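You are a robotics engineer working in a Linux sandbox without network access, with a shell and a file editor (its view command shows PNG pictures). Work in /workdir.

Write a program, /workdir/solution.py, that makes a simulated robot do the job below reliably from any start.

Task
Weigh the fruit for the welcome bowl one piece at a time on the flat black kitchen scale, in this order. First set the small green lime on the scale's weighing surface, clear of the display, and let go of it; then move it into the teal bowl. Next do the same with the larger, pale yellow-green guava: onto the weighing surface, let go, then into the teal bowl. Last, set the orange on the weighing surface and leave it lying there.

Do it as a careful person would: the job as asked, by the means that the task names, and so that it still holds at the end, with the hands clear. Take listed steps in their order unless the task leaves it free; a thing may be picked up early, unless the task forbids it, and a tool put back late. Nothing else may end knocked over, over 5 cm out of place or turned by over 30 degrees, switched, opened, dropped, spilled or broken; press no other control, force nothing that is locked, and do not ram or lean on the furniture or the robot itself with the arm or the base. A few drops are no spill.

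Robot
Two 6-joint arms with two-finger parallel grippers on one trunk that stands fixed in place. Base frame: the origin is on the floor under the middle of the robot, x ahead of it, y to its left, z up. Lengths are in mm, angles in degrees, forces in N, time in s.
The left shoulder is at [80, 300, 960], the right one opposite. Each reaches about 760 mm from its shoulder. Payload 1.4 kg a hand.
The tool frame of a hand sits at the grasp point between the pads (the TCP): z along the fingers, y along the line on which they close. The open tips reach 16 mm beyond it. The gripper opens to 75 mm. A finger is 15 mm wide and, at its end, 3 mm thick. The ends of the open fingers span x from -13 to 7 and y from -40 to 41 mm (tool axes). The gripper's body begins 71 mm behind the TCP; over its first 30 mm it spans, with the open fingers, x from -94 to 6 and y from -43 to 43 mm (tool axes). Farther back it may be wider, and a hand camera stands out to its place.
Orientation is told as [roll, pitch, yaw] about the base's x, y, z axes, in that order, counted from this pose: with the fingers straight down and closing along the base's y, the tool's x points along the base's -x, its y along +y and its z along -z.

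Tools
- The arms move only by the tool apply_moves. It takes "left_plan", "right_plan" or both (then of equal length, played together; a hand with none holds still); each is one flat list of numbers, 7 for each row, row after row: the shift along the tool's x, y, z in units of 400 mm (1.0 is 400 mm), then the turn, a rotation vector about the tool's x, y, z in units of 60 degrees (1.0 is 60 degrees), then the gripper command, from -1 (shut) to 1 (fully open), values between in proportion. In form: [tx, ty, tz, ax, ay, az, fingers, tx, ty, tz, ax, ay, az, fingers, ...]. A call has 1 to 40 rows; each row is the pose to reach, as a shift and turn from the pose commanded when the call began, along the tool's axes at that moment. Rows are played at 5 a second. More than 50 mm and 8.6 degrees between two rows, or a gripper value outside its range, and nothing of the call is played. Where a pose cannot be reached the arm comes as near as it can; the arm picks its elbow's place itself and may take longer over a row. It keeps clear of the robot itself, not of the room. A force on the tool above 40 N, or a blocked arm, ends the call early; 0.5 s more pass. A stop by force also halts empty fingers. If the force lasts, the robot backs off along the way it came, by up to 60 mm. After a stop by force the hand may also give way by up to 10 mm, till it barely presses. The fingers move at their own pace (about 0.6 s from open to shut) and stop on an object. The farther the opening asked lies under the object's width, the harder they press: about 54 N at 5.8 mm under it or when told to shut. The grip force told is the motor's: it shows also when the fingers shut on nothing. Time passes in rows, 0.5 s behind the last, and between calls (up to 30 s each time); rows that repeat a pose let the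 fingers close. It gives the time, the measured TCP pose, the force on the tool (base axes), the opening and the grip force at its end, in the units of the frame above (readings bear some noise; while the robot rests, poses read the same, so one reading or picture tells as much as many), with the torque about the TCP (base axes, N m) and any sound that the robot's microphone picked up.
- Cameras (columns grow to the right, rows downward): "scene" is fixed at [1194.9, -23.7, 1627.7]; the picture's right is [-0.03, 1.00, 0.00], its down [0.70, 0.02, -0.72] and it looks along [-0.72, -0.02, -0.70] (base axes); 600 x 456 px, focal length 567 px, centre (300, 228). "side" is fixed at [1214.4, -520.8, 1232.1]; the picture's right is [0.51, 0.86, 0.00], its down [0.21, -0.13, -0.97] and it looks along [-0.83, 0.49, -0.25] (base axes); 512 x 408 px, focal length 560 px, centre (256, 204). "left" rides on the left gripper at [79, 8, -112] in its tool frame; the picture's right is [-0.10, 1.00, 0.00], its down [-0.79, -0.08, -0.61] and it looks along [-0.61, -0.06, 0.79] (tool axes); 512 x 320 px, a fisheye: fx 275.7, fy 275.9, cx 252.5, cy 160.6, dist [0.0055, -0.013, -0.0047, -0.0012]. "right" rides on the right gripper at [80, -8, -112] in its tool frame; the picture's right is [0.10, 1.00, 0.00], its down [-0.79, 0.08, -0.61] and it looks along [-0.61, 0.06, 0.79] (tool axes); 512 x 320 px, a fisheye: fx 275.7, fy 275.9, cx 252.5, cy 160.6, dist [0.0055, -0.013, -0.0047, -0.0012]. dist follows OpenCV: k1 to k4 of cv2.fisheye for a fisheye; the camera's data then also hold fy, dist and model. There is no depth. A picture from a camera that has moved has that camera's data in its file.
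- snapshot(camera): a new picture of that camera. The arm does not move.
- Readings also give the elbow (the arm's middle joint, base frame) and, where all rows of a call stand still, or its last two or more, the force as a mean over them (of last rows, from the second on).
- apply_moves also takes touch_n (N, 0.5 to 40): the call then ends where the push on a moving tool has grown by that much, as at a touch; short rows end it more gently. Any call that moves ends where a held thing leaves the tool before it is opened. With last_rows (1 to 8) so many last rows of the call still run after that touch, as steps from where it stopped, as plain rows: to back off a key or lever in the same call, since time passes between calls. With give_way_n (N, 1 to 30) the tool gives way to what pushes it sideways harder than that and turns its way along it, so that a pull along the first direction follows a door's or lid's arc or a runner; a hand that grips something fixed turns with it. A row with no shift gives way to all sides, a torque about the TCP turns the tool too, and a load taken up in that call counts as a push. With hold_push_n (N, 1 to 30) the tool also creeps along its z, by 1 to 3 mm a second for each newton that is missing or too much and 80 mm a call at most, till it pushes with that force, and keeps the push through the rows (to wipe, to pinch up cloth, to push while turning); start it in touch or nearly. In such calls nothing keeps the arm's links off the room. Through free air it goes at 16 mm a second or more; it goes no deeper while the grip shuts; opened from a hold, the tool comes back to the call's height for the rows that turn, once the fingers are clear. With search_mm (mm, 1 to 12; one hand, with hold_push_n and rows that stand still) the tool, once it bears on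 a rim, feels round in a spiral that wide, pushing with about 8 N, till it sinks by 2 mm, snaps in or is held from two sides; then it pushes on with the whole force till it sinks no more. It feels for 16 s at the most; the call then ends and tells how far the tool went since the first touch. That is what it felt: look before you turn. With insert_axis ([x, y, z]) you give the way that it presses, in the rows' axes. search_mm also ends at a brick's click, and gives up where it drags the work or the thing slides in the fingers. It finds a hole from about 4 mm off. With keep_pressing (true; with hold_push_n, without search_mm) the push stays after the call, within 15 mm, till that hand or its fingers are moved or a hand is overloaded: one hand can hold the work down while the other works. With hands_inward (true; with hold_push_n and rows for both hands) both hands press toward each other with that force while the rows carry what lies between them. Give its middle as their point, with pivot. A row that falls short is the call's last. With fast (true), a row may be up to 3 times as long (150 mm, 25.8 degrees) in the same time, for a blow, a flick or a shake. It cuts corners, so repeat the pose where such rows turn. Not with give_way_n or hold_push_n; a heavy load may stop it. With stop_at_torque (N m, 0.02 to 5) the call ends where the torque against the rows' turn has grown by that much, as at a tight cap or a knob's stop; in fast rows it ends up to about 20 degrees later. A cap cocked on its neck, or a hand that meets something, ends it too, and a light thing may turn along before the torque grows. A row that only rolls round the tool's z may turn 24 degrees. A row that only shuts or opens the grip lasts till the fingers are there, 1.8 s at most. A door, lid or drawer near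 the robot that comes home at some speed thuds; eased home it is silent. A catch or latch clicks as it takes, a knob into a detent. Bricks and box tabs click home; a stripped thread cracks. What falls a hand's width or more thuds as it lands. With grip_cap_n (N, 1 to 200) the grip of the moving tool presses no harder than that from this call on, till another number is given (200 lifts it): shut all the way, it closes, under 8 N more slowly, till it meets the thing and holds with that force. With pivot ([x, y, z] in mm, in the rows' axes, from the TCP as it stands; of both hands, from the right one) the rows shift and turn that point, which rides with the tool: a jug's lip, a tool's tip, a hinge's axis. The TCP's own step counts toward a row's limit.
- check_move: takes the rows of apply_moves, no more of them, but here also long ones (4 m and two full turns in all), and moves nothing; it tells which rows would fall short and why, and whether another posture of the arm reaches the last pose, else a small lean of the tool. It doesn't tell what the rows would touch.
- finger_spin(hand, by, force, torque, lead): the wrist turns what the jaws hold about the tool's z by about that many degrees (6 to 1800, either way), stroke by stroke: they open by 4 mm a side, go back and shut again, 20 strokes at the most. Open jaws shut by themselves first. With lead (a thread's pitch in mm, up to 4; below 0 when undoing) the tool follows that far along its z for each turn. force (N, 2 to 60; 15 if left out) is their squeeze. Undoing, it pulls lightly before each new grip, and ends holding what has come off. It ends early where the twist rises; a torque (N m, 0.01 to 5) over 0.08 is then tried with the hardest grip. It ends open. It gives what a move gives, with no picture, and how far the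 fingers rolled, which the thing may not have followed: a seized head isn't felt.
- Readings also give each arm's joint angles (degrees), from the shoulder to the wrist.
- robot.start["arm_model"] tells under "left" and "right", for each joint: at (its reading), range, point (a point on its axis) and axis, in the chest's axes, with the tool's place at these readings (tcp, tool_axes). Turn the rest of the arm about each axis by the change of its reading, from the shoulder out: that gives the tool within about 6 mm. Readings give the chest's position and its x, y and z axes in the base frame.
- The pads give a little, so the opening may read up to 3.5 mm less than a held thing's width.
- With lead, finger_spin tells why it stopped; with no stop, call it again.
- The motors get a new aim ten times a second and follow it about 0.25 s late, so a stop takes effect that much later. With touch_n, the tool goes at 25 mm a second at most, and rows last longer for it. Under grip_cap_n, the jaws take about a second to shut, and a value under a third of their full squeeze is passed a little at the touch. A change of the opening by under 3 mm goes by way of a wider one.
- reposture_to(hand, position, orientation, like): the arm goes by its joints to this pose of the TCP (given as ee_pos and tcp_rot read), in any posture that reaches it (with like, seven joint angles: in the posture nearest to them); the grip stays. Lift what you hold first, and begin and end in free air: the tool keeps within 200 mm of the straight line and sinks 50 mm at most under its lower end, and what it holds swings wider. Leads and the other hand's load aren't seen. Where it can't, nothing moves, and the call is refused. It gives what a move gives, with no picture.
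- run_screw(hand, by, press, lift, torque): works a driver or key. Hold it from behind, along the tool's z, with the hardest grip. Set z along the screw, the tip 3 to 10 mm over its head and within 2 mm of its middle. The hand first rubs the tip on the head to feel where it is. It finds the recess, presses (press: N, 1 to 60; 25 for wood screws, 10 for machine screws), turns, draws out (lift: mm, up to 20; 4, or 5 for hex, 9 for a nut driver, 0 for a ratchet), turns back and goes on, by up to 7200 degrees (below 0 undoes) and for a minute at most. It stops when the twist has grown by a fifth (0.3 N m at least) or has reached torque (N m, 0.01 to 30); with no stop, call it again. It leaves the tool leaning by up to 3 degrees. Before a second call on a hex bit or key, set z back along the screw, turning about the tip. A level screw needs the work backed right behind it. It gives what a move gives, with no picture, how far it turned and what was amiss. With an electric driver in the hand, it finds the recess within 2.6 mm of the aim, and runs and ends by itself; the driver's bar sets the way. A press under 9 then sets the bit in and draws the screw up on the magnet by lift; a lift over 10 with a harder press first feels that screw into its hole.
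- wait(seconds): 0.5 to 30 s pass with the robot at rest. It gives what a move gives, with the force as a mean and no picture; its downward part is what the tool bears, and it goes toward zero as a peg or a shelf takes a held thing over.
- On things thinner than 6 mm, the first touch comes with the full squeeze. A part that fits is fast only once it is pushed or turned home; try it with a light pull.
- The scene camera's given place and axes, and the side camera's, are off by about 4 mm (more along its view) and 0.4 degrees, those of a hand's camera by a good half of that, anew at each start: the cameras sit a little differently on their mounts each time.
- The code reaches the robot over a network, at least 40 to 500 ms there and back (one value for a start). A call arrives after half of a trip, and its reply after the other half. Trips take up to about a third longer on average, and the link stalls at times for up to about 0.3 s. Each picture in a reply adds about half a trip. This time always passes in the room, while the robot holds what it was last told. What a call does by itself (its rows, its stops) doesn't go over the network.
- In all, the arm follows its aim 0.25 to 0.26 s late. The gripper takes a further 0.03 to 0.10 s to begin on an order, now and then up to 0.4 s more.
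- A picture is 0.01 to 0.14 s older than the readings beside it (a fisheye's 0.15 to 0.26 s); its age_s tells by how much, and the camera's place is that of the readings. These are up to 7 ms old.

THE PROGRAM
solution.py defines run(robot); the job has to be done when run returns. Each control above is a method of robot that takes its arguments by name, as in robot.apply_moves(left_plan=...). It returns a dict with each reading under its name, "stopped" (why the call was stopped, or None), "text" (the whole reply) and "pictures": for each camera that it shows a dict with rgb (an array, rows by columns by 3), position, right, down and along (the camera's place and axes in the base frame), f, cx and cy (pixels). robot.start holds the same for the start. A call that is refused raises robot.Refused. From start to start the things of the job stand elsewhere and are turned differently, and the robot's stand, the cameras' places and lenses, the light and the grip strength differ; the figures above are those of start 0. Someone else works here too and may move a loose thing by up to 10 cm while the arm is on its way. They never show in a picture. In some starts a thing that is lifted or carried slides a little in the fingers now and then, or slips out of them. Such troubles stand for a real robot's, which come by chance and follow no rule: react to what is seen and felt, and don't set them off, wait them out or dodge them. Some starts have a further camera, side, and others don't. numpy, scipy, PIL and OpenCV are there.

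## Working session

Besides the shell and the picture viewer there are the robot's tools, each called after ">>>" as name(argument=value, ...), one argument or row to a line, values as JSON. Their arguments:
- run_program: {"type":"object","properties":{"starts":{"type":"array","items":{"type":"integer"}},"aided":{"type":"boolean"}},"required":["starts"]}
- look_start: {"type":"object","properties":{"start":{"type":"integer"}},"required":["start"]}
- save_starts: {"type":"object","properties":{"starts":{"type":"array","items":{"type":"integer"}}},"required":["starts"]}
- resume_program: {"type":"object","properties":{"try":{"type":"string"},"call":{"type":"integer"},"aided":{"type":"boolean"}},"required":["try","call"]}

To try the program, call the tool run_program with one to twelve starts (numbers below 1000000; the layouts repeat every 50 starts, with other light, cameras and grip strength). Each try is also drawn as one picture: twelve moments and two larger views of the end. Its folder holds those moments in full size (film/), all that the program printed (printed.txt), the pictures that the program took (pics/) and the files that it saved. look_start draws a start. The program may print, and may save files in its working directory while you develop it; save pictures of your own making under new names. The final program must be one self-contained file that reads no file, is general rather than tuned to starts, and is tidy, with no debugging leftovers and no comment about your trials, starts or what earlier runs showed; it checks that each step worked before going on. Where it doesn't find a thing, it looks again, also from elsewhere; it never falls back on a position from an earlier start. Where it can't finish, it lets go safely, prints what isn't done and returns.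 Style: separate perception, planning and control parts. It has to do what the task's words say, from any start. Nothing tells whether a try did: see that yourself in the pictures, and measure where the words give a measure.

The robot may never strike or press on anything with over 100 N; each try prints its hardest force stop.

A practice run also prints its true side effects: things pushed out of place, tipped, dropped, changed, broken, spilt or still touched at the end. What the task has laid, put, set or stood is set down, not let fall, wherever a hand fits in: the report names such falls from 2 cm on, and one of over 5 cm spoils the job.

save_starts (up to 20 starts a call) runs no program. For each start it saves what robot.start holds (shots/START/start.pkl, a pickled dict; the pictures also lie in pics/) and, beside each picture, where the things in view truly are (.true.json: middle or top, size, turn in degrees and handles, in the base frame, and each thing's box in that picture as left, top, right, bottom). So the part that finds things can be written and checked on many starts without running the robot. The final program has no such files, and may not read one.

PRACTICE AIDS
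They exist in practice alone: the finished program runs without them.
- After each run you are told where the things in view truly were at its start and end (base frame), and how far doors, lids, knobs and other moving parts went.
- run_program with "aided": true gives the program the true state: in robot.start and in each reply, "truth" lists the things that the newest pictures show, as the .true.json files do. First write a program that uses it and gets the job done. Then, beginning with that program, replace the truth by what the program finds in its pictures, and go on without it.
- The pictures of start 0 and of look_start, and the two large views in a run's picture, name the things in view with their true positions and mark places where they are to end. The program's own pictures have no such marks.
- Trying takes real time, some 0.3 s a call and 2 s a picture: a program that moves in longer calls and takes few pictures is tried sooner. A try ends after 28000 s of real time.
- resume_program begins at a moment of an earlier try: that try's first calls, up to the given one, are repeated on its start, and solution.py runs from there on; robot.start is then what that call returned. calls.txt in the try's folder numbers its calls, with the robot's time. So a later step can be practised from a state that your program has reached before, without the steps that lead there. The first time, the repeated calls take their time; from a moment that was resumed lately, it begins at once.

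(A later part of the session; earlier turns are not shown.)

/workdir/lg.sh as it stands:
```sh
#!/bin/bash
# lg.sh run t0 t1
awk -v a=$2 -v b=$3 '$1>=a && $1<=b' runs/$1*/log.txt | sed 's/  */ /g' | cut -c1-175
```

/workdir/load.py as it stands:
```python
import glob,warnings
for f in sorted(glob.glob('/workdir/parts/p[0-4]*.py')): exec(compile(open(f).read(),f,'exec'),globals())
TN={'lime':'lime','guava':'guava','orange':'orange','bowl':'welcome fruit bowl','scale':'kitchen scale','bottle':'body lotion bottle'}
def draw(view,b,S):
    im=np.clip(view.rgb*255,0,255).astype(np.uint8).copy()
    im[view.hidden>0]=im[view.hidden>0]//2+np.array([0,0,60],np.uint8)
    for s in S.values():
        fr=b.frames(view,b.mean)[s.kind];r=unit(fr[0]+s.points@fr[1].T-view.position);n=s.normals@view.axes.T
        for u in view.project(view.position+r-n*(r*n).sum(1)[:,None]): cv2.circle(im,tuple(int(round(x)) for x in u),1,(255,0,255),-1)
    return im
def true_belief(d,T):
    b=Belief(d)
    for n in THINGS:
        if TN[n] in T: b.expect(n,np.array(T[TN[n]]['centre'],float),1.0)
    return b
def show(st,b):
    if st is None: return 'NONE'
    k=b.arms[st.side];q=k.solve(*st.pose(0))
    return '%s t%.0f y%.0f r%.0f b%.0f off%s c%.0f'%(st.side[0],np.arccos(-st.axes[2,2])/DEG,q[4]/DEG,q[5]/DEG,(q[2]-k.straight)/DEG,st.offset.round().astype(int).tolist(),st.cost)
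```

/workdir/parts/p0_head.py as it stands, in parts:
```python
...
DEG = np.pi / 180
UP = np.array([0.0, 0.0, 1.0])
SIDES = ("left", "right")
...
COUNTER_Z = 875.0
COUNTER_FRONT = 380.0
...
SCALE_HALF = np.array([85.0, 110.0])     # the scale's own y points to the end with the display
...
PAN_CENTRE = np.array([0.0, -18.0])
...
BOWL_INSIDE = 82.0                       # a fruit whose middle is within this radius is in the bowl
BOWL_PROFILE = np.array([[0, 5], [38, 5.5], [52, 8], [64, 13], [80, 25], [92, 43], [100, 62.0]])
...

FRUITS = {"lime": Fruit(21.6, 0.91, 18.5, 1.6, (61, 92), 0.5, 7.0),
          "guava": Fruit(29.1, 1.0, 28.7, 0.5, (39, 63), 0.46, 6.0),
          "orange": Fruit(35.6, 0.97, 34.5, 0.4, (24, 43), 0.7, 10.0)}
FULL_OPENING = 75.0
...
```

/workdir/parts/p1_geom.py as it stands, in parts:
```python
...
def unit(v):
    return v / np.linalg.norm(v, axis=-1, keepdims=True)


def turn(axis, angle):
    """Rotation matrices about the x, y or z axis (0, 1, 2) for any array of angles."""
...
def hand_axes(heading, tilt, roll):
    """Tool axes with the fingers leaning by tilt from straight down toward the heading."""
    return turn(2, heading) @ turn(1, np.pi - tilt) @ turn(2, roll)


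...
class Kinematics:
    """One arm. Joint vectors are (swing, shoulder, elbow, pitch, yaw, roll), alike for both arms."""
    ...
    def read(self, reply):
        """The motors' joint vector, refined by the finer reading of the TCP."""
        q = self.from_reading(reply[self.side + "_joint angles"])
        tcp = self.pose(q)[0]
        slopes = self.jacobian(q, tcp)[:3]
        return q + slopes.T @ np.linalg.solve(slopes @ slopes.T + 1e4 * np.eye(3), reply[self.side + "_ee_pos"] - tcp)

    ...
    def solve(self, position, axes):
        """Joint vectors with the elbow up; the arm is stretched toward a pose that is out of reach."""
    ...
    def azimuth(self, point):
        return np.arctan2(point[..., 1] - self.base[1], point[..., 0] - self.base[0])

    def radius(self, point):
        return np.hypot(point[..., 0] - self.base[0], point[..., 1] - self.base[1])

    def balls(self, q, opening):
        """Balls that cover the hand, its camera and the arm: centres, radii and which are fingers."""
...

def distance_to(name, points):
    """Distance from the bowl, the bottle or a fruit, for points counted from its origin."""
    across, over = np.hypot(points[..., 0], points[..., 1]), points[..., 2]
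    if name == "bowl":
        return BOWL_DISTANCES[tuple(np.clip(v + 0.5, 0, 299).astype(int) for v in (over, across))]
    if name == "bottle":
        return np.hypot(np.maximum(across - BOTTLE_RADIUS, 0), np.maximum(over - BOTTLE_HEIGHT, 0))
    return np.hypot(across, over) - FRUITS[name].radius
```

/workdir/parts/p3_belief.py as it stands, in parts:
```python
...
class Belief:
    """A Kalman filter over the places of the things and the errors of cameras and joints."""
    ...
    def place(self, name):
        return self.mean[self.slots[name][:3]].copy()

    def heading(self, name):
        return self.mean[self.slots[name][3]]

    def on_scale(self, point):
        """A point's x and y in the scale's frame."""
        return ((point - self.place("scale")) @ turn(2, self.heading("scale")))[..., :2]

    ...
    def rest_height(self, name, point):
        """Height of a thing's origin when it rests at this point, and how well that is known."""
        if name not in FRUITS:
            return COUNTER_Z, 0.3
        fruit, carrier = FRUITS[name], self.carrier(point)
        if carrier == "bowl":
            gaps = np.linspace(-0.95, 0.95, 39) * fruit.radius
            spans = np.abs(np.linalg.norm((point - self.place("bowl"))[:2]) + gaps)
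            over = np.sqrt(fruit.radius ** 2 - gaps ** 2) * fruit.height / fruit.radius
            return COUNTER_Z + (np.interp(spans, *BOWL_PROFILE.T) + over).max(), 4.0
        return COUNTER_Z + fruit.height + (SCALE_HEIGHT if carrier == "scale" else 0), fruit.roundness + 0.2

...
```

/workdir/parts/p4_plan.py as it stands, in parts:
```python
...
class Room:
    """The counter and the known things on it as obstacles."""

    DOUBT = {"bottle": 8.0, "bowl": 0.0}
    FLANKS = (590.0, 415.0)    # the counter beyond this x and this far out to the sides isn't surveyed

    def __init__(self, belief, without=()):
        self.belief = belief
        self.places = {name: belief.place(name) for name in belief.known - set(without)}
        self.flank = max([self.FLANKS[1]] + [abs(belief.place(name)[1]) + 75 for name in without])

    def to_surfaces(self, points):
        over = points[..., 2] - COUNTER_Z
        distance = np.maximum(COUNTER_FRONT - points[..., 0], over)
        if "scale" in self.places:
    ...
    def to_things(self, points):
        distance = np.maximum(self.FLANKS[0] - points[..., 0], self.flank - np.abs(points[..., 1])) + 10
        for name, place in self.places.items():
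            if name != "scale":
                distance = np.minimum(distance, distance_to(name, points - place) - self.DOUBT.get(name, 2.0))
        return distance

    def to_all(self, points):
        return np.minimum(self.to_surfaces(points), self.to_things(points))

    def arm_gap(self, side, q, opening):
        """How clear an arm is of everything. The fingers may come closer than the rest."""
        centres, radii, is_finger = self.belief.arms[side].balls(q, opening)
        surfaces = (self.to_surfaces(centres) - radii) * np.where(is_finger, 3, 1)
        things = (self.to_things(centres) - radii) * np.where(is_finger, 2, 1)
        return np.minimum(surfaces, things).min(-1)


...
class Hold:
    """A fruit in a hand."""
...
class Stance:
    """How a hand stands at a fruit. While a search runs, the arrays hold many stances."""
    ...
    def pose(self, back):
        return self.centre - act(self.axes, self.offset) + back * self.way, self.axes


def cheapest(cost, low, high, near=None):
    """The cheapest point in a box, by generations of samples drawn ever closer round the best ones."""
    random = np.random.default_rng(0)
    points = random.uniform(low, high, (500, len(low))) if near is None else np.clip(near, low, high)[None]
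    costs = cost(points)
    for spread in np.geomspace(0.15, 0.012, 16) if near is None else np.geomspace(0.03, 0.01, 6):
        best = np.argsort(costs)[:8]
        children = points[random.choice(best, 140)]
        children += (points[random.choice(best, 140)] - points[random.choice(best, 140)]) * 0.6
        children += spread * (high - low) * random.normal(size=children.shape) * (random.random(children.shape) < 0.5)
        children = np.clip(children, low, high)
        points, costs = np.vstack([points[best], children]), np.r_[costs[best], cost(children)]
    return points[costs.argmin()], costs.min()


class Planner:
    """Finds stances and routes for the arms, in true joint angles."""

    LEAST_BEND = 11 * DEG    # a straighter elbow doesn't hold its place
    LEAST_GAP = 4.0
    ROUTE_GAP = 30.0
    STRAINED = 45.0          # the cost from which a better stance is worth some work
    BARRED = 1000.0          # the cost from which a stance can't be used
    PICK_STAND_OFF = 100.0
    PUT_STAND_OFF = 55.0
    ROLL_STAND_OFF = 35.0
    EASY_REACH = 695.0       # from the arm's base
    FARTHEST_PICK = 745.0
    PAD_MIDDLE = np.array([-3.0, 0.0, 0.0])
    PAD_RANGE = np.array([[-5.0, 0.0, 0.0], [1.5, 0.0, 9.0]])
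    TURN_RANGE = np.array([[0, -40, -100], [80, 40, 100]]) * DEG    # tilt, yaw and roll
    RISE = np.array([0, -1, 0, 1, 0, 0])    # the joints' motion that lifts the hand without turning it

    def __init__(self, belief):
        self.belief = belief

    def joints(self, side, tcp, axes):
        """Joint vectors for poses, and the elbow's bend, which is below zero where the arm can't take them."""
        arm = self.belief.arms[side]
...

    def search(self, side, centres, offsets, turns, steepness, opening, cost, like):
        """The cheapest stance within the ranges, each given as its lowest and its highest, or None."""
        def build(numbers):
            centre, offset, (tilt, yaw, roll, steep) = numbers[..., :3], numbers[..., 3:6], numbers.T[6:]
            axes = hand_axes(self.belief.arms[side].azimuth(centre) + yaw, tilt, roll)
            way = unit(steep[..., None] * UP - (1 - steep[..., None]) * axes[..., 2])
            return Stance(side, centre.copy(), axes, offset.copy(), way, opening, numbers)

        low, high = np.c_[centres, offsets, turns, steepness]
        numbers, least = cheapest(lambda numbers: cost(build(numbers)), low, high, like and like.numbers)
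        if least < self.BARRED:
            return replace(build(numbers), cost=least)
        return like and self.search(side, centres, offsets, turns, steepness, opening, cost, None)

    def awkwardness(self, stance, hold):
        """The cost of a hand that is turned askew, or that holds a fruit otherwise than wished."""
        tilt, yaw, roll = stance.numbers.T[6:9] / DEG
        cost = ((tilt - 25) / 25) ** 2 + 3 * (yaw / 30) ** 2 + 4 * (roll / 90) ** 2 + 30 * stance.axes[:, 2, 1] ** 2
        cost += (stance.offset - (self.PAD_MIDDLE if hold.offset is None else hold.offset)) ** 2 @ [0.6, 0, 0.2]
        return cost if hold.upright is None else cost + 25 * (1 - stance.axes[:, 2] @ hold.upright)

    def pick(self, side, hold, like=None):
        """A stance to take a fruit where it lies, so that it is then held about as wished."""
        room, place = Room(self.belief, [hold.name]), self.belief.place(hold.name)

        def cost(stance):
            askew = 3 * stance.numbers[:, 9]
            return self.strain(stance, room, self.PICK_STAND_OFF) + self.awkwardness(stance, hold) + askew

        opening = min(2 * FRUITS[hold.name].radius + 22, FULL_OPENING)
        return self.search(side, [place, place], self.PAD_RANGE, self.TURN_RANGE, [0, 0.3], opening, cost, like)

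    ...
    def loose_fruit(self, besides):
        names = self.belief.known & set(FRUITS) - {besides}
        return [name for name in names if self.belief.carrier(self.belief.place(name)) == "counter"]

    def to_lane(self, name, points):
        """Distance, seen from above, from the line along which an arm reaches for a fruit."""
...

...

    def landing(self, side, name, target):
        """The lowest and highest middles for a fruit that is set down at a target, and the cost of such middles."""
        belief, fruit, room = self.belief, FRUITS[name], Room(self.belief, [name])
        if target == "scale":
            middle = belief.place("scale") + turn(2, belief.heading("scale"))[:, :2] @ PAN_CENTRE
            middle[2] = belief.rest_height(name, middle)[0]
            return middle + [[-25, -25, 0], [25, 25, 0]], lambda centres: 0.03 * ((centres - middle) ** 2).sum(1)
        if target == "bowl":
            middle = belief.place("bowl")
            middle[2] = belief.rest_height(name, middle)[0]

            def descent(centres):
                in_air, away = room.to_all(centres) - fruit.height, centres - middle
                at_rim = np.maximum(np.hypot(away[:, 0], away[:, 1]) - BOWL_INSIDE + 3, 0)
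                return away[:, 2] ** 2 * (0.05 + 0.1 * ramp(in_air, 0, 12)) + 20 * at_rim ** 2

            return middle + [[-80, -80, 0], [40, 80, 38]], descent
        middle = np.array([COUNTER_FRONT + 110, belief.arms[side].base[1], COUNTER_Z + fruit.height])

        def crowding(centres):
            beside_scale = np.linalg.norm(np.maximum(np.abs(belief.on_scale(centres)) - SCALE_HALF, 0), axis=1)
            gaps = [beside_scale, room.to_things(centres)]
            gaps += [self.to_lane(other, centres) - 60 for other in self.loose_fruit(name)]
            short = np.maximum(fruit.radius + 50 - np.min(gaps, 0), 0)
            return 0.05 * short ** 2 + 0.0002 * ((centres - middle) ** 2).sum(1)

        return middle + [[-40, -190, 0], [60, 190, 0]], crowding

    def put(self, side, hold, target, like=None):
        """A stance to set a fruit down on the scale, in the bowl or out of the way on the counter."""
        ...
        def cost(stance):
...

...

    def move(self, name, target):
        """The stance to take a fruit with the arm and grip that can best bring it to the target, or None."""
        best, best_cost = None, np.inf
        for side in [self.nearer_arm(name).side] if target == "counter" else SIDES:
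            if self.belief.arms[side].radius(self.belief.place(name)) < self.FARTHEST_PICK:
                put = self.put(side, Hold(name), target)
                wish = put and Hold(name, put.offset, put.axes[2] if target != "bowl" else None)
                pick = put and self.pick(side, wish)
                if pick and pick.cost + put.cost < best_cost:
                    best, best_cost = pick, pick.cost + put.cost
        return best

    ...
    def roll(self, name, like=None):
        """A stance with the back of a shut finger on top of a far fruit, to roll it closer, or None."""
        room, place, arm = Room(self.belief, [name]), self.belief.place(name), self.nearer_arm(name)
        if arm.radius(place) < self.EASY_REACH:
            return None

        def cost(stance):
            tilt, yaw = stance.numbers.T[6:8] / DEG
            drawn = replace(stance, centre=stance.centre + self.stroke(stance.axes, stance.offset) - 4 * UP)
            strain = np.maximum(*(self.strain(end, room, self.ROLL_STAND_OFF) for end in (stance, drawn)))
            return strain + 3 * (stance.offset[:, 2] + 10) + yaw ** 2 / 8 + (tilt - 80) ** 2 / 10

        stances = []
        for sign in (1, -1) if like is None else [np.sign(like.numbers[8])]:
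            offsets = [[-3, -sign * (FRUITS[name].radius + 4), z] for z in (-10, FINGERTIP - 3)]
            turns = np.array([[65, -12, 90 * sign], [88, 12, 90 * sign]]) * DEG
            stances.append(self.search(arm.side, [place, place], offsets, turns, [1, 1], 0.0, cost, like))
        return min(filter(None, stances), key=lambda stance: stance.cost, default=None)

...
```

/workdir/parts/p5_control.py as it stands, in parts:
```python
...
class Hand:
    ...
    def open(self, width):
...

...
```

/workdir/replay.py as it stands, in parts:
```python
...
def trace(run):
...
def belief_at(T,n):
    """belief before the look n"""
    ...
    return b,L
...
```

```bash
cd /workdir && grep -n "text:" runs/013_start500032/log.txt | cut -c1-300; ./lg.sh 013_start500032 72 102 | grep -v -E "find|look scene" | sed -E 's/ (bottle|orange|lime)\*?\[[^]]*\]//g'; ./lg.sh 013_start500032 139 153 | grep moved; python - <<'E'
from replay import *
T=trace('013_start500032')
for m in T['moves']:
    if 44<=m[0]<=53 or m[0] in (77,79,80):
        k=Kinematics(T['start'],m[1])
        print(m[0],m[1],len(m[2]),'aim',m[2][-1]/DEG,'q',m[3]/DEG,'bend min',(m[2][:,2].min()-k.straight)/DEG,'tcp diff',k.pose(m[3])[0]-k.pose(m[2][-1])[0])
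E
grep -h "text:" runs/01[123]*/log.txt | cut -c1-220 | head -30
```

```text
68:  85.8    #49 text: left hand out of reach, approached as far as the arm can: row 1 (row 1: the arm is stretched; short by 0.0 mm and 3.0 degrees)
262: 297.0    #175 text: stopped in row 3 (left hand): the force on the tool passed its limit at 40 N (the readings are from after the stop); the commanded pose is now the measured one
 72.3 #41 shut 44.3 7.7
 74.1 #42 moved 33 miss [ 0.8 -0.7 3.6] lag [ 0. 1.2 -0.1 0.2 -0. 0.1] w44.3 
 74.1 == put bowl [0. 0. 6.4]
 74.1 stance left at [667.2 34.4 932.4] tilt52 yaw-0 roll-10 bend28 off[0. 0. 6.4] way[-0.3 0.1 0.9] c91
 77.5 #43 moved 129 miss [ 0. -1.8 -4.1] lag [-0.2 -0.8 0.8 0.6 0. 0.2] w44.3 
 77.5 #45 look left scale[545,29] bowl*[744,30] guava*[620,-261]
 77.5 STANCE left at [667.2 34.4 932.4] tilt52 yaw2 roll-8 bend27 off[0. 0. 6.4] way[-0.3 0.1 0.9] c88
 80.7 #46 moved 42 miss [-1.9 -0.9 -3.4] lag [-0.1 -1.3 0.2 -0.4 -0.6 -0.4] w44.3 
 80.7 #46 reached, miss [ 3.7 -1. 1.1] F [-0.4, -0.4, 2.4] w 44.3
 82.3 #47 moved 25 miss [-5.4 1.8 -8.1] lag [ 0.1 -1.6 0.4 -2. -0.6 -0.3] w44.3 PRESS
 83.5 #48 moved 10 miss [-5.9 2. -6.7] lag [ 0.2 -1.2 0.1 -1.7 -0.7 0.1] w44.3 PRESS
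 85.8 #49 text: left hand out of reach, approached as far as the arm can: row 1 (row 1: the arm is stretched; short by 0.0 mm and 3.0 degrees)
 85.8 #49 open 50.9
 88.2 #50 moved 65 miss [ 4.3 1.8 -2.6] lag [ -0.2 -5.6 14.5 -11.2 -1.1 0. ] w50.9 
 89.8 rests on bowl [783.4 20. 898.4]
 89.8 ==== TRANSFER guava scale
 89.8 == pick guava scale
 89.8 stance right at [ 619.6 -260.6 905.1] tilt33 yaw0 roll0 bend45 off[-3. 0. 0.] way[-0.5 -0. 0.8] c0
 97.4 #54 moved 417 miss [ 5. -7.6 18.1] lag [-0.3 -3.7 8.7 -8. 0.8 -1.2] w50.9 
 100.6 #55 moved 263 miss [-1.7 1.5 1.8] lag [-0.2 -0.7 0.5 0.4 -0.1 0. ] w75.1 
 100.6 #56 look right scale*[545,29] bowl*[744,30] guava*[620,-260]
 100.6 STANCE right at [ 620.2 -260.4 905. ] tilt30 yaw0 roll0 bend39 off[-3. 0. 0.] way[-0.5 -0. 0.9] c0
 139.5 #76 moved 387 miss [ 1.1 -0.4 -1.7] lag [ 0.2 0.5 -0.3 -0.3 0.3 -0.1] w74.1 
 143.4 #77 moved 331 miss [-1. -3.1 23. ] lag [ -0.5 -7.6 15.3 -10.4 -1.6 -1. ] w50.9 
 146.2 #79 moved 39 miss [ 6. -3.9 26.9] lag [-0.9 -6.1 12.7 -9.5 -1.9 -0.8] w74.6 
 147.8 #80 moved 28 miss [ 2.3 -2.3 32.9] lag [-0.7 -5.4 11.6 -9.5 -1.6 -0.8] w74.6 
 149.6 #81 moved 33 miss [ 3.4 -0.9 35.6] lag [ -0.4 -5. 12.2 -10. -1.1 -0.8] w74.6 
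 152.2 #83 moved 52 miss [-14.1 11.4 -43. ] lag [ -0.7 -6.1 14.4 -11.2 -1.6 -0.8] w74.6 
46 left 6 aim [-22.6  57.   41.6  29.    2.1  -5.9] q [-22.7  55.7  41.9  28.7   1.5  -6.3] bend min 25.818070199279617 tcp diff [ 0.8 -0.  13.5]
47 left 5 aim [-23.   58.9  42.9  26.2   2.1  -5.7] q [-22.9  57.4  43.4  24.2   1.5  -6. ] bend min 28.23944225283813 tcp diff [ 6.7  0.6 20.3]
48 left 3 aim [-23.   59.1  42.3  26.5   2.1  -5.9] q [-22.9  58.   42.4  24.9   1.5  -5.8] bend min 28.540887227315256 tcp diff [ 6.7  1.2 17.3]
49 left 3 aim [-23.   59.1  42.3  26.5   2.1  -5.9] q [-22.8  57.9  42.4  24.6   1.4  -5.8] bend min 28.540887227315256 tcp diff [ 7.9  2.2 18.5]
50 left 9 aim [-23.   50.7  38.5  36.5   2.3  -6. ] q [-23.2  45.1  53.   25.3   1.2  -6. ] bend min 24.722560226554737 tcp diff [ -3.    1.8 -13.1]
77 left 16 aim [-31.1  44.8  40.3  66.3  -2.    2.7] q [-31.6  37.3  55.6  55.9  -3.5   1.7] bend min 26.52197630721447 tcp diff [-6.5  2.6 -6. ]
79 left 6 aim [-30.2  51.1  41.   61.7   1.    2.3] q [-31.1  45.   53.7  52.2  -0.9   1.5] bend min 27.296463004255713 tcp diff [-4.3 -1.6 -4.5]
80 left 5 aim [-30.2  51.9  40.8  61.7   1.2   2.4] q [-30.9  46.5  52.4  52.2  -0.4   1.6] bend min 27.03921124436785 tcp diff [-0.9 -2.7 -4.6]
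  85.8    #49 text: left hand out of reach, approached as far as the arm can: row 1 (row 1: the arm is stretched; short by 0.0 mm and 3.0 degrees)
 297.0    #175 text: stopped in row 3 (left hand): the force on the tool passed its limit at 40 N (the readings are from after the stop); the commanded pose is now the measured one
 149.1    #68 text: right hand out of reach, approached as far as the arm can: row 4 (row 4: the arm would meet the other arm; short by 5.0 mm and 1.0 degrees)
 150.4    #69 text: right hand out of reach, approached as far as the arm can: row 2 (row 2: the arm would meet the other arm; short by 5.0 mm and 1.0 degrees)
 154.9    #73 text: right hand out of reach, approached as far as the arm can: row 2 (row 2: the arm would meet the other arm; short by 8.0 mm and 0.0 degrees)
 156.0    #74 text: right hand out of reach, approached as far as the arm can: row 1 (row 1: the arm would meet the other arm; short by 28.0 mm and 3.0 degrees)
 158.9    #76 text: right hand out of reach, approached as far as the arm can: row 3 (row 3: the arm would meet the other arm; short by 17.0 mm and 2.0 degrees)
 158.9    #76 text: stopped in row 3 (left hand): the force on the tool passed its limit at 40 N (the readings are from after the stop) (hand on the other arm); the commanded pose is now the measured one
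 188.8    #90 text: stopped in row 7 (right hand): the arm was blocked (hand on the other arm); the commanded pose is now the measured one
 194.8    #93 text: left hand out of reach, approached as far as the arm can: row 4 (row 4: joint 4 at its end (1 is at the shoulder); short by 10.0 mm and 2.0 degrees)
```

```bash
cd /workdir && cat > bench.py <<'E'
from replay import *
import time,sys
def cases():
    out=[]
    for d in sorted(glob.glob('runs/01[123]*')):
        T=trace(d[5:]);seen=set()
        for i,L in enumerate(T['looks']):
            for s,h in L[4].items():
                if h and h['name']!='orange' and L[1]==s:
                    k=(h['name'],tuple(h['offset']))
                    if k in seen: continue
                    seen.add(k)
                    if sum(x[0]==h['name'] for x in seen)==2:
                        b,_=belief_at(T,L[0]);out.append((d[5:],s,h,b))
    return out
if __name__=='__main__':
    C=cases();pickle.dump([(d,s,h,{k:v for k,v in b.__dict__.items() if k!='arms'},trace(d)['start']) for d,s,h,b in C],open('cases.pkl','wb'))
    for d,s,h,b in C:
        if h['name']=='lime': print(d,s[0],b.place('bowl')[:2],'%.0f %.0f'%tuple(b.arms[x].radius(b.place('bowl')) for x in SIDES),b.place('scale')[:2])
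E
python bench.py
```

```text
011_start2 l [706.2  18.9] 705 721 [504.    9.8]
011_start22 r [728.  -45.1] 752 715 [527.3 -71.7]
011_start27 r [ 721.5 -144. ] 797 680 [ 505.1 -126.6]
011_start3 r [730.4  27.3] 724 746 [530.7  28.4]
011_start4 l [748.4  50.2] 732 772 [527.2  26.5]
011_start5 r [750.5 -19.2] 761 746 [533.8 -71.8]
011_start7 r [744.5  28. ] 737 759 [544.3  28.6]
011_start9 l [737.1  30.3] 729 754 [537.3  30.9]
012_start10 l [697.9  49.8] 685 728 [498.7  50.1]
012_start11 l [741.  -17.9] 751 737 [532.2 -72. ]
012_start12 l [743.3  30.9] 734 759 [544.   31.9]
012_start13 r [751.1 -46. ] 773 737 [511.4 -66.7]
012_start14 l [744.2  44.2] 730 766 [499.3   0. ]
012_start15 r [750.4 -77. ] 787 725 [499.6 -36.1]
012_start16 l [697.2  75.7] 675 740 [496.   76.7]
012_start17 r [724.5 -20.6] 738 721 [493.6 -13.8]
012_start18 r [739.9 -86.4] 782 713 [ 502.8 -104.6]
012_start19 r [699.9   8.7] 703 711 [501.2   9.6]
012_start20 l [724.1  -9.4] 733 725 [496.4 -56.9]
012_start8 r [728.1 -26.5] 744 722 [493.9 -12.2]
013_start10029 l [696.5  17.9] 696 711 [497.1  19. ]
013_start1025 r [748.3 -19.8] 759 743 [548.8 -18.8]
013_start123431 l [744.8 -12.6] 753 742 [504.4  -0.1]
013_start173 r [734.7 -45. ] 758 721 [491.3 -64.2]
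013_start2076 r [688.8 -25.6] 708 686 [468.2 -18.2]
013_start40080 l [672.4  28.2] 670 695 [471.8  28.9]
013_start500032 l [743.6  30. ] 735 759 [544.7  29.7]
013_start5028 l [745.6 -20.9] 757 740 [500.8 -17.4]
013_start524 r [708.6 -32.4] 729 702 [497.3  -6.6]
013_start71 r [ 737.9 -103.4] 789 706 [495.  -23.4]
013_start777783 r [717.   -4.4] 724 721 [468.  -19.8]
013_start900034 l [738.1  36.1] 728 757 [501.3 -13.9]
```

```bash
cd /workdir && cat > bench2.py <<'E'
from load import *
import load,pickle,time,sys,copy
np.set_printoptions(suppress=True,precision=1,linewidth=200)
def get():
    out=[]
    for d,s,h,bd,start in pickle.load(open('cases.pkl','rb')):
        b=Belief.__new__(Belief);b.__dict__.update(bd);b.arms={x:Kinematics(start,x) for x in SIDES}
        out.append((d,s,h,b))
    return out
old=load.cheapest
def cma(lam,gens,starts,sig=0.2,seed=0):
    def f(cost,low,high,near=None):
        random=np.random.default_rng(seed);n=len(low)
        c=lambda u:cost(low+np.clip(u,0,1)*(high-low))+300*((u-np.clip(u,0,1))**2).sum(1)
        pts=random.random((600,n));cs=c(pts);bestu,bestc=pts[cs.argmin()],cs.min()
        mu=lam//4;w=np.log(mu+.5)-np.log(np.arange(1,mu+1));w/=w.sum()
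        for m in pts[np.argsort(cs)[:starts]]:
            C=np.eye(n)*sig**2
            for g in range(gens):
                u=random.multivariate_normal(m,C,lam);k=c(u);o=np.argsort(k)[:mu]
                if k[o[0]]<bestc: bestu,bestc=u[o[0]],k[o[0]]
                d=u[o]-m;C=0.55*C+0.45*1.15*(d.T*w)@d;m=m+w@d
        return low+np.clip(bestu,0,1)*(high-low),bestc
    return f
def de(n,gens,seed=0,F=0.6,CR=0.85,top=0.2):
    def f(cost,low,high,near=None):
        random=np.random.default_rng(seed)
        pts=random.uniform(low,high,(6*n,len(low)));cs=cost(pts);o=np.argsort(cs)[:n];pts,cs=pts[o],cs[o]
        for g in range(gens):
            lead=pts[random.choice(np.argsort(cs)[:max(2,int(top*n))],n)]
            a,b=pts[random.permutation(n)],pts[random.permutation(n)]
            v=pts+random.uniform(0.3,0.9,(n,1))*(lead-pts+a-b)
            v=np.clip(np.where(random.random(v.shape)<CR,v,pts),low,high);k=cost(v);m=k<cs;pts[m],cs[m]=v[m],k[m]
        return pts[cs.argmin()],cs.min()
    return f
if __name__=='__main__':
    C=[c for c in get() if max(c[3].arms[c[1]].radius(c[3].place('bowl')),0)>733]
    V={'old':old,'de60x60':de(60,60),'de100x60':de(100,60),'de60x120':de(60,120),'cma60x30x2':cma(60,30,2),'cma60x40x3':cma(60,40,3)}
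    R={k:[] for k in V};Tm=dict.fromkeys(V,0)
    for d,s,h,b in C:
        P=Planner(b);hold=Hold(h['name'],h['offset'],h['upright'])
        for k,f in V.items():
            load.cheapest=f;t=time.process_time();st=P.put(s,hold,'bowl');Tm[k]+=time.process_time()-t
            R[k].append(st.cost if st else 999)
        print(d,s[0],h['name'],'%.0f'%b.arms[s].radius(b.place('bowl')),[round(R[k][-1]) for k in V],flush=True)
    best=np.min(list(R.values()),0)
    for k in V: print(k,'mean gap %.1f'%np.mean(np.minimum(R[k]-best,100)),'fails',sum(np.array(R[k])==999),'t %.2f'%(Tm[k]/len(C)))
E
OMP_NUM_THREADS=1 python bench2.py
```

```text
011_start3 r lime 746 [98, 132, 130, 127, 110, 106]
011_start5 r lime 746 [89, 95, 90, 87, 88, 85]
011_start5 r guava 745 [55, 54, 52, 51, 52, 51]
011_start7 r lime 759 [99, 101, 102, 96, 104, 96]
011_start7 l guava 737 [41, 38, 39, 38, 38, 36]
012_start11 l lime 751 [86, 81, 85, 80, 89, 82]
012_start11 r guava 738 [64, 61, 62, 56, 62, 58]
012_start12 l lime 734 [81, 76, 81, 74, 80, 80]
012_start12 l guava 735 [44, 40, 43, 36, 45, 37]
012_start13 r lime 737 [105, 102, 100, 93, 100, 109]
012_start13 r guava 735 [78, 76, 76, 66, 79, 65]
013_start1025 r lime 743 [80, 84, 83, 80, 81, 78]
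013_start1025 l guava 761 [53, 58, 52, 58, 60, 55]
013_start123431 l lime 753 [102, 102, 112, 98, 738, 674]
013_start123431 r guava 743 [62, 58, 57, 53, 55, 54]
013_start500032 l lime 735 [90, 97, 99, 90, 90, 89]
013_start500032 l guava 737 [74, 74, 72, 71, 74, 72]
013_start5028 l lime 757 [999, 97, 102, 95, 99, 661]
old mean gap 10.4 fails 1 t 0.74
de60x60 mean gap 6.6 fails 0 t 1.11
de100x60 mean gap 7.2 fails 0 t 1.76
de60x120 mean gap 2.4 fails 0 t 2.20
cma60x30x2 mean gap 10.9 fails 0 t 1.21
cma60x40x3 mean gap 13.2 fails 0 t 2.33
```

```bash
cd /workdir && cp -r parts parts_013 && python - <<'E'
import re
def sub(f,a,b):
    s=open(f).read();assert s.count(a)==1,(f,a,s.count(a));open(f,'w').write(s.replace(a,b))
P='parts/p4_plan.py';C='parts/p5_control.py';H='parts/p0_head.py';B='parts/p3_belief.py';G='parts/p1_geom.py'
sub(H,'0.5, 7.0)','0.5, 8.0)');sub(H,'0.46, 6.0)','0.46, 7.0)');sub(H,'0.7, 10.0)','0.7, 11.0)')
# bowl rest height, vectorised
sub(G,'''def distance_to(name, points):''','''def height_in_bowl(name, across):
    """Height over the counter of a fruit's middle when it touches the bowl this far from the bowl's axis."""
    fruit, gaps = FRUITS[name], np.linspace(-0.95, 0.95, 39)
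    wall = np.interp(np.abs(np.asarray(across)[..., None] + gaps * fruit.radius), *BOWL_PROFILE.T)
    return (wall + fruit.height * np.sqrt(1 - gaps ** 2)).max(-1)


def distance_to(name, points):''')
sub(B,'''            gaps = np.linspace(-0.95, 0.95, 39) * fruit.radius
            spans = np.abs(np.linalg.norm((point - self.place("bowl"))[:2]) + gaps)
            over = np.sqrt(fruit.radius ** 2 - gaps ** 2) * fruit.height / fruit.radius
            return COUNTER_Z + (np.interp(spans, *BOWL_PROFILE.T) + over).max(), 4.0
''','''            return COUNTER_Z + height_in_bowl(name, np.linalg.norm((point - self.place("bowl"))[:2])), 4.0
''')
# other arm
sub(P,'''isn't surveyed
''','''isn't surveyed
    PARKED = (420.0, 90.0)     # a parked arm takes the room up to this x, and this far inward from its shoulder
''')
sub(P,'''        """How clear an arm is of everything. The fingers may come closer than the rest."""
        centres, radii, is_finger = self.belief.arms[side].balls(q, opening)
''','''        """How clear an arm is of everything, the other arm included. The fingers may come closer than the rest."""
        centres, radii, is_finger = self.belief.arms[side].balls(q, opening)
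        other = self.belief.arms[SIDES[1 - SIDES.index(side)]].base[1]
        inward = abs(other) - np.sign(other) * centres[..., 1]
        parked = np.maximum(centres[..., 0] - self.PARKED[0], inward - self.PARKED[1]) - radii
''')
sub(P,'return np.minimum(surfaces, things).min(-1)','return np.minimum(np.minimum(surfaces, things), parked).min(-1)')
s=open(P).read();a=s.index('def cheapest');b=s.index('class Planner')
s=s[:a]+'''def cheapest(cost, low, high, near=None):
    """The cheapest point in a box, by differential evolution. With near, it keeps close to that point."""
    random, count, span = np.random.default_rng(0), 60, np.maximum(high - low, 1e-9)
    if near is None:
        points, anchor, pull = random.uniform(low, high, (8 * count, len(low))), low, 0.0
    else:
        anchor, pull = np.clip(near, low, high), 150.0
        points = np.clip(anchor + np.linspace(0, 0.08, count)[:, None] * span * random.normal(size=(count, len(low))),
                         low, high)

    def rating(points):
        return cost(points) + pull * (((points - anchor) / span) ** 2).sum(1)

    ratings = rating(points)
    order = np.argsort(ratings)[:count]
    points, ratings = points[order], ratings[order]
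    for _ in range(110):
        if np.median(ratings) - ratings.min() < 0.3:
            break
        leaders = points[random.choice(np.argsort(ratings)[:count // 5], count)]
        steps = leaders - points + random.permutation(points) - random.permutation(points)
        steps *= random.uniform(0.3, 0.9, (count, 1)) * (random.random(steps.shape) < 0.85)
        children = np.clip(points + steps, low, high)
        tried = rating(children)
        better = tried < ratings
        points[better], ratings[better] = children[better], tried[better]
    best = points[ratings.argmin()]
    return best, cost(best[None])[0]


'''+s[b:]
a=s.index('    def search(');b=s.index('    def awkwardness')
s=s[:a]+'''    def search(self, side, ranges, opening, cost, like, locate=np.copy):
        """The cheapest stance, or None. The ranges give the lowest and the highest of the fruit's spot, its offset,
        the hand's turns and the steepness of its way; locate makes the fruit's middle from the spot."""
        def build(numbers):
            centre, offset, (tilt, yaw, roll, steep) = locate(numbers[..., :3]), numbers[..., 3:6], numbers.T[6:]
            axes = hand_axes(self.belief.arms[side].azimuth(centre) + yaw, tilt, roll)
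            way = unit(steep[..., None] * UP - (1 - steep[..., None]) * axes[..., 2])
            return Stance(side, centre, axes, offset.copy(), way, opening, numbers)

        numbers, least = cheapest(lambda numbers: cost(build(numbers)), *np.column_stack(ranges), like and like.numbers)
        if least < self.BARRED:
            return replace(build(numbers), cost=least)
        return like and self.search(side, ranges, opening, cost, None, locate)

'''+s[b:]
s=s.replace('return self.search(side, [place, place], self.PAD_RANGE, self.TURN_RANGE, [0, 0.3], opening, cost, like)','return self.search(side, ([place, place], self.PAD_RANGE, self.TURN_RANGE, [0, 0.3]), opening, cost, like)')
s=s.replace('stances.append(self.search(arm.side, [place, place], offsets, turns, [1, 1], 0.0, cost, like))','stances.append(self.search(arm.side, ([place, place], offsets, turns, [1, 1]), 0.0, cost, like))')
a=s.index('    def landing(');b=s.index('    def move(')
s=s[:a]+'''    # Each landing gives the range of spots for a fruit, its middle for each spot, and the cost of such stances.

    def landing_on_scale(self, side, name):
        """Spots are shifts from the middle of the weighing surface."""
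        middle = self.belief.place("scale") + turn(2, self.belief.heading("scale"))[:, :2] @ PAN_CENTRE
        middle[2] = self.belief.rest_height(name, middle)[0]
        return [[-25, -25, 0], [25, 25, 0]], middle.__add__, lambda s: 0.03 * (s.numbers[:, :2] ** 2).sum(1)

    def landing_in_bowl(self, side, name):
        """Spots are a distance from the bowl's axis, a direction and a gap over the bowl's wall."""
        middle = self.belief.place("bowl")
        toward_arm = self.belief.arms[side].azimuth(middle) + np.pi

        def locate(spots):
            across, direction, gap = spots.T
            return middle + np.stack([across * np.cos(toward_arm + direction), across * np.sin(toward_arm + direction),
                                      height_in_bowl(name, across) + gap], -1)

        def descent(stance):
            rolled = stance.centre[:, 2] - middle[2] - height_in_bowl(name, 0.0)
            fallen = Room(self.belief, [name]).to_all(stance.centre) - FRUITS[name].radius
            return 0.025 * rolled ** 2 + 0.25 * np.maximum(fallen, 0) ** 2 + 0.05 * stance.numbers[:, 2] ** 2

        return [[0, -np.pi, 0], [BOWL_INSIDE - 3, np.pi, self.HIGHEST_RELEASE]], locate, descent

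    def landing_on_counter(self, side, name):
        """Spots are shifts from a place before the arm; they are to be clear of other things and of their lanes."""
        fruit, room = FRUITS[name], Room(self.belief, [name])
        middle = np.array([COUNTER_FRONT + 110, self.belief.arms[side].base[1], COUNTER_Z + fruit.height])

        def crowding(stance):
            beside_scale = np.maximum(np.abs(self.belief.on_scale(stance.centre)) - SCALE_HALF, 0)
            gaps = [np.linalg.norm(beside_scale, axis=1), room.to_things(stance.centre)]
            gaps += [self.to_lane(other, stance.centre) - 60 for other in self.loose_fruit(name)]
            short = np.maximum(fruit.radius + 50 - np.min(gaps, 0), 0)
            return 0.05 * short ** 2 + 0.0002 * (stance.numbers[:, :2] ** 2).sum(1)

        return [[-40, -190, 0], [60, 190, 0]], middle.__add__, crowding

    def put(self, side, hold, target, like=None):
        """A stance to set a fruit down on the scale, in the bowl or out of the way on the counter."""
        landings = {"scale": self.landing_on_scale, "bowl": self.landing_in_bowl, "counter": self.landing_on_counter}
        room, (spots, locate, landing_cost) = Room(self.belief, [hold.name]), landings[target](side, hold.name)

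        def cost(stance):
            strain = self.strain(stance, room, self.PUT_STAND_OFF, hold.name)
            return strain + self.awkwardness(stance, hold) + landing_cost(stance) - 2 * stance.numbers[:, 9]

        opening = min(2 * FRUITS[hold.name].radius + (4 if target == "bowl" else 12), FULL_OPENING)
        offsets = self.PAD_RANGE if hold.offset is None else [hold.offset] * 2
        return self.search(side, (spots, offsets, self.TURN_RANGE, [0.1, 0.8]), opening, cost, like, locate)

    def touches_down(self, name, stance):
        return Room(self.belief, [name]).to_all(stance.centre) < FRUITS[name].radius + 3

'''+s[b:]
s=s.replace('middle.__add__','lambda spots: middle + spots')
s=s.replace('''        return [[-25, -25, 0], [25, 25, 0]], lambda spots: middle + spots, lambda s: 0.03 * (s.numbers[:, :2] ** 2).sum(1)''','''        return ([[-25, -25, 0], [25, 25, 0]], lambda spots: middle + spots,
                lambda stance: 0.03 * (stance.numbers[:, :2] ** 2).sum(1))''')
s=s.replace('''    ROLL_STAND_OFF = 35.0
''','''    ROLL_STAND_OFF = 35.0
    HIGHEST_RELEASE = 36.0   # over the bowl's wall; that high only over another fruit, or where no hand fits in
''')
s=s.replace('''    def __init__(self, belief):
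        self.belief = belief

    def joints''','''    def __init__(self, belief):
        self.belief = belief
        self.distrust = dict.fromkeys(SIDES, 0.0)    # a cost for an arm that has had setbacks with the present step

    def joints''')
s=s.replace('''                if pick and pick.cost + put.cost < best_cost:
                    best, best_cost = pick, pick.cost + put.cost
''','''                if pick and pick.cost + put.cost + self.distrust[side] < best_cost:
                    best, best_cost = pick, pick.cost + put.cost + self.distrust[side]
''')
open(P,'w').write(s)
E
cat > bench3.py <<'E'
from bench2 import *
for d,s,h,b in get()[int(sys.argv[1])::int(sys.argv[2])]:
    P=Planner(b);hold=Hold(h['name'],h['offset'],h['upright']);out=''
    for side,push in ((s,0),(s,20)):
        b.mean[b.slots['bowl'][0]]+=push
        if 'lime' in b.known and h['name']=='guava': b.mean[b.slots['lime'][0]]+=push
        t=time.process_time();st=P.put(side,hold,'bowl');t=time.process_time()-t
        out+=' | '+show(st,b).split(' off')[0]
        if st:
            q=b.arms[side].solve(*st.pose(0));st2=P.put(side,hold,'bowl',st)
            out+=' c%.0f R%.0f a%.0f up%.0f g%.0f %.1fs re%.0f'%(st.cost,st.numbers[0],st.numbers[1]/DEG,st.numbers[2],Room(b,[h['name']]).arm_gap(side,q,st.opening),t,np.linalg.norm(st2.pose(55)[0]-st.pose(55)[0]))
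    print(d[4:],h['name'][0],'%.0f'%(b.arms[s].radius(b.place('bowl'))-18),out,flush=True)
E
export OMP_NUM_THREADS=1; python bench3.py 0 3 > o1.txt & python bench3.py 1 3 > o2.txt; wait; cat o1.txt o2.txt
```

```text
start2 l 705  | l t45 y1 r1 b26 c38 R71 a-1 up5 g12 1.6s re0 | l t50 y-3 r5 b28 c45 R76 a-13 up2 g14 1.1s re0
start22 g 715  | r t51 y2 r1 b32 c25 R67 a-2 up2 g16 1.4s re0 | r t55 y-1 r-1 b30 c28 R68 a1 up3 g18 1.1s re0
start3 l 746  | r t54 y-0 r-0 b26 c50 R78 a1 up1 g16 0.9s re0 | r t58 y0 r0 b26 c55 R79 a0 up0 g14 1.1s re0
start4 g 732  | l t53 y-2 r4 b29 c38 R69 a-11 up4 g14 1.3s re0 | l t57 y-3 r3 b28 c43 R70 a-11 up4 g14 1.7s re1
start7 l 759  | r t59 y-2 r5 b27 c53 R77 a-15 up4 g14 1.2s re2 | r t63 y-1 r-5 b26 c58 R78 a16 up1 g12 1.3s re0
start9 g 729  | l t53 y1 r-4 b30 c29 R68 a8 up3 g18 1.4s re0 | l t57 y-3 r4 b28 c33 R70 a-11 up2 g18 1.6s re3
start11 l 751  | l t55 y-2 r-1 b29 c42 R76 a2 up2 g16 1.4s re2 | l t59 y-1 r-1 b27 c46 R76 a1 up2 g14 1.2s re1
start12 g 736  | l t55 y-1 r-1 b31 c20 R65 a1 up4 g18 1.5s re0 | l t60 y-0 r1 b30 c27 R67 a-2 up4 g16 2.1s re3
start14 l 731  | l t50 y3 r2 b28 c55 R79 a-2 up2 g16 1.6s re1 | l t54 y2 r2 b26 c59 R79 a-2 up2 g16 1.3s re1
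start15 g 728  | r t54 y0 r0 b33 c26 R66 a-1 up4 g15 1.3s re0 | r t58 y1 r3 b31 c32 R68 a-5 up4 g16 1.5s re6
start17 l 721  | r t50 y1 r1 b28 c30 R72 a-1 up5 g16 1.4s re1 | r t54 y-1 r3 b27 c37 R74 a-3 up4 g14 1.4s re4
start18 g 714  | r t50 y-1 r-1 b31 c28 R68 a1 up3 g16 1.3s re0 | r t54 y-0 r-0 b30 c32 R69 a0 up3 g16 1.2s re1
start20 l 733  | l t52 y-2 r7 b27 c42 R76 a-15 up1 g16 1.1s re0 | l t56 y3 r-4 b26 c47 R77 a13 up2 g16 1.3s re1
start8 g 726  | r t53 y0 r-0 b31 c30 R69 a1 up3 g18 1.4s re0 | r t57 y0 r0 b27 c34 R69 a-0 up3 g16 1.0s re1
start1025 l 744  | r t55 y-2 r6 b27 c41 R75 a-16 up3 g14 1.4s re1 | r t60 y0 r6 b27 c47 R75 a-18 up5 g14 1.5s re2
start123431 g 743  | r t56 y1 r1 b27 c31 R67 a-1 up5 g15 1.8s re0 | r t60 y0 r-4 b26 c37 R70 a7 up2 g16 1.5s re0
start2076 l 687  | r t54 y-9 r-16 b23 c22 R19 a80 up6 g12 1.4s re0 | r t44 y0 r0 b28 c55 R79 a-0 up1 g14 1.3s re0
start40080 g 670  | l t41 y-0 r2 b27 c16 R51 a-8 up9 g15 1.9s re1 | l t44 y-0 r0 b34 c26 R67 a-0 up4 g15 1.5s re1
start5028 l 757  | l t58 y-4 r4 b27 c52 R77 a-13 up3 g14 1.3s re1 | l t63 y3 r6 b26 c59 R78 a-19 up2 g14 1.4s re1
start71 l 707  | r t46 y1 r-10 b28 c36 R73 a19 up4 g14 1.4s re0 | r t49 y1 r1 b27 c43 R77 a-2 up1 g16 1.2s re3
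start777783 g 721  | r t52 y0 r0 b30 c23 R65 a-1 up4 g16 1.2s re0 | r t55 y-1 r-1 b29 c28 R66 a1 up5 g15 1.4s re1
start2 g 705  | l t48 y1 r-7 b32 c30 R69 a15 up2 g16 1.7s re1 | l t51 y1 r-6 b29 c33 R69 a12 up3 g16 1.4s re0
start27 l 681  | r t48 y1 r-10 b23 c16 R21 a35 up5 g13 1.3s re0 | r t43 y0 r0 b28 c45 R76 a-0 up3 g14 1.2s re1
start3 g 723  | l t51 y1 r-6 b31 c31 R69 a12 up3 g16 1.0s re0 | l t55 y3 r-4 b27 c35 R70 a12 up2 g16 1.4s re0
start5 l 746  | r t55 y-3 r5 b26 c46 R76 a-14 up2 g14 1.1s re0 | r t59 y3 r-4 b26 c51 R77 a13 up2 g14 1.1s re1
start7 g 738  | l t57 y-1 r-1 b33 c22 R67 a2 up2 g18 0.9s re0 | l t59 y-1 r0 b25 c29 R68 a-0 up3 g17 0.9s re2
start10 l 686  | l t50 y-1 r12 b23 c18 R24 a-42 up5 g11 1.4s re0 | l t44 y1 r1 b26 c44 R76 a-1 up3 g16 1.4s re0
start11 g 738  | r t55 y-3 r-2 b27 c33 R67 a3 up5 g15 1.7s re1 | r t59 y5 r-1 b26 c39 R70 a3 up3 g16 1.4s re1
start13 l 737  | r t52 y0 r0 b27 c51 R79 a-0 up0 g16 0.8s re2 | r t56 y0 r0 b26 c55 R79 a-1 up1 g16 0.9s re1
start14 g 729  | l t53 y0 r0 b30 c32 R69 a-1 up3 g15 1.5s re1 | l t57 y0 r0 b26 c36 R69 a-0 up4 g14 1.7s re0
start16 l 676  | l t47 y-1 r6 b24 c13 R20 a-23 up4 g13 1.1s re0 | l t43 y-5 r8 b27 c43 R74 a-15 up4 g12 1.7s re3
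start17 g 723  | r t52 y-2 r-1 b31 c32 R67 a0 up5 g14 1.5s re2 | r t55 y1 r1 b27 c36 R67 a-1 up6 g14 1.4s re1
start19 l 711  | r t45 y-1 r-1 b26 c47 R76 a1 up4 g14 1.1s re1 | r t49 y0 r0 b27 c51 R77 a-0 up2 g14 1.4s re0
start20 g 725  | r t53 y1 r0 b33 c25 R67 a-1 up3 g16 1.5s re1 | r t57 y-0 r-0 b30 c30 R67 a0 up4 g15 1.6s re1
start10029 l 697  | l t43 y-4 r7 b27 c45 R75 a-12 up4 g13 2.3s re1 | l t47 y-1 r9 b26 c49 R75 a-17 up4 g12 1.9s re1
start1025 g 761  | l t60 y3 r5 b27 c32 R70 a-11 up2 g19 1.2s re0 | l t66 y10 r8 b26 c38 R71 a-20 up1 g18 1.6s re0
start173 l 722  | r t48 y1 r1 b26 c56 R79 a-1 up1 g14 1.8s re1 | r t52 y1 r1 b27 c61 R79 a-1 up2 g14 1.1s re1
start2076 g 687  | r t45 y1 r2 b35 c19 R66 a-2 up2 g16 1.5s re0 | r t49 y1 r1 b35 c23 R66 a-1 up4 g16 1.0s re1
start500032 l 736  | l t52 y-3 r6 b27 c46 R74 a-15 up5 g12 1.5s re1 | l t56 y3 r2 b27 c50 R78 a-3 up1 g16 0.9s re0
start524 l 702  | r t45 y-1 r10 b29 c46 R74 a-18 up5 g12 1.6s re1 | r t48 y-0 r-1 b28 c51 R78 a1 up1 g14 1.0s re0
start71 g 706  | r t48 y-2 r6 b32 c31 R69 a-13 up3 g16 1.4s re0 | r t51 y4 r-4 b29 c35 R69 a11 up4 g16 1.2s re1
start900034 l 728  | l t49 y2 r2 b26 c56 R79 a-2 up1 g14 1.5s re3 | l t53 y2 r2 b25 c60 R79 a-2 up3 g16 1.2s re1
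```

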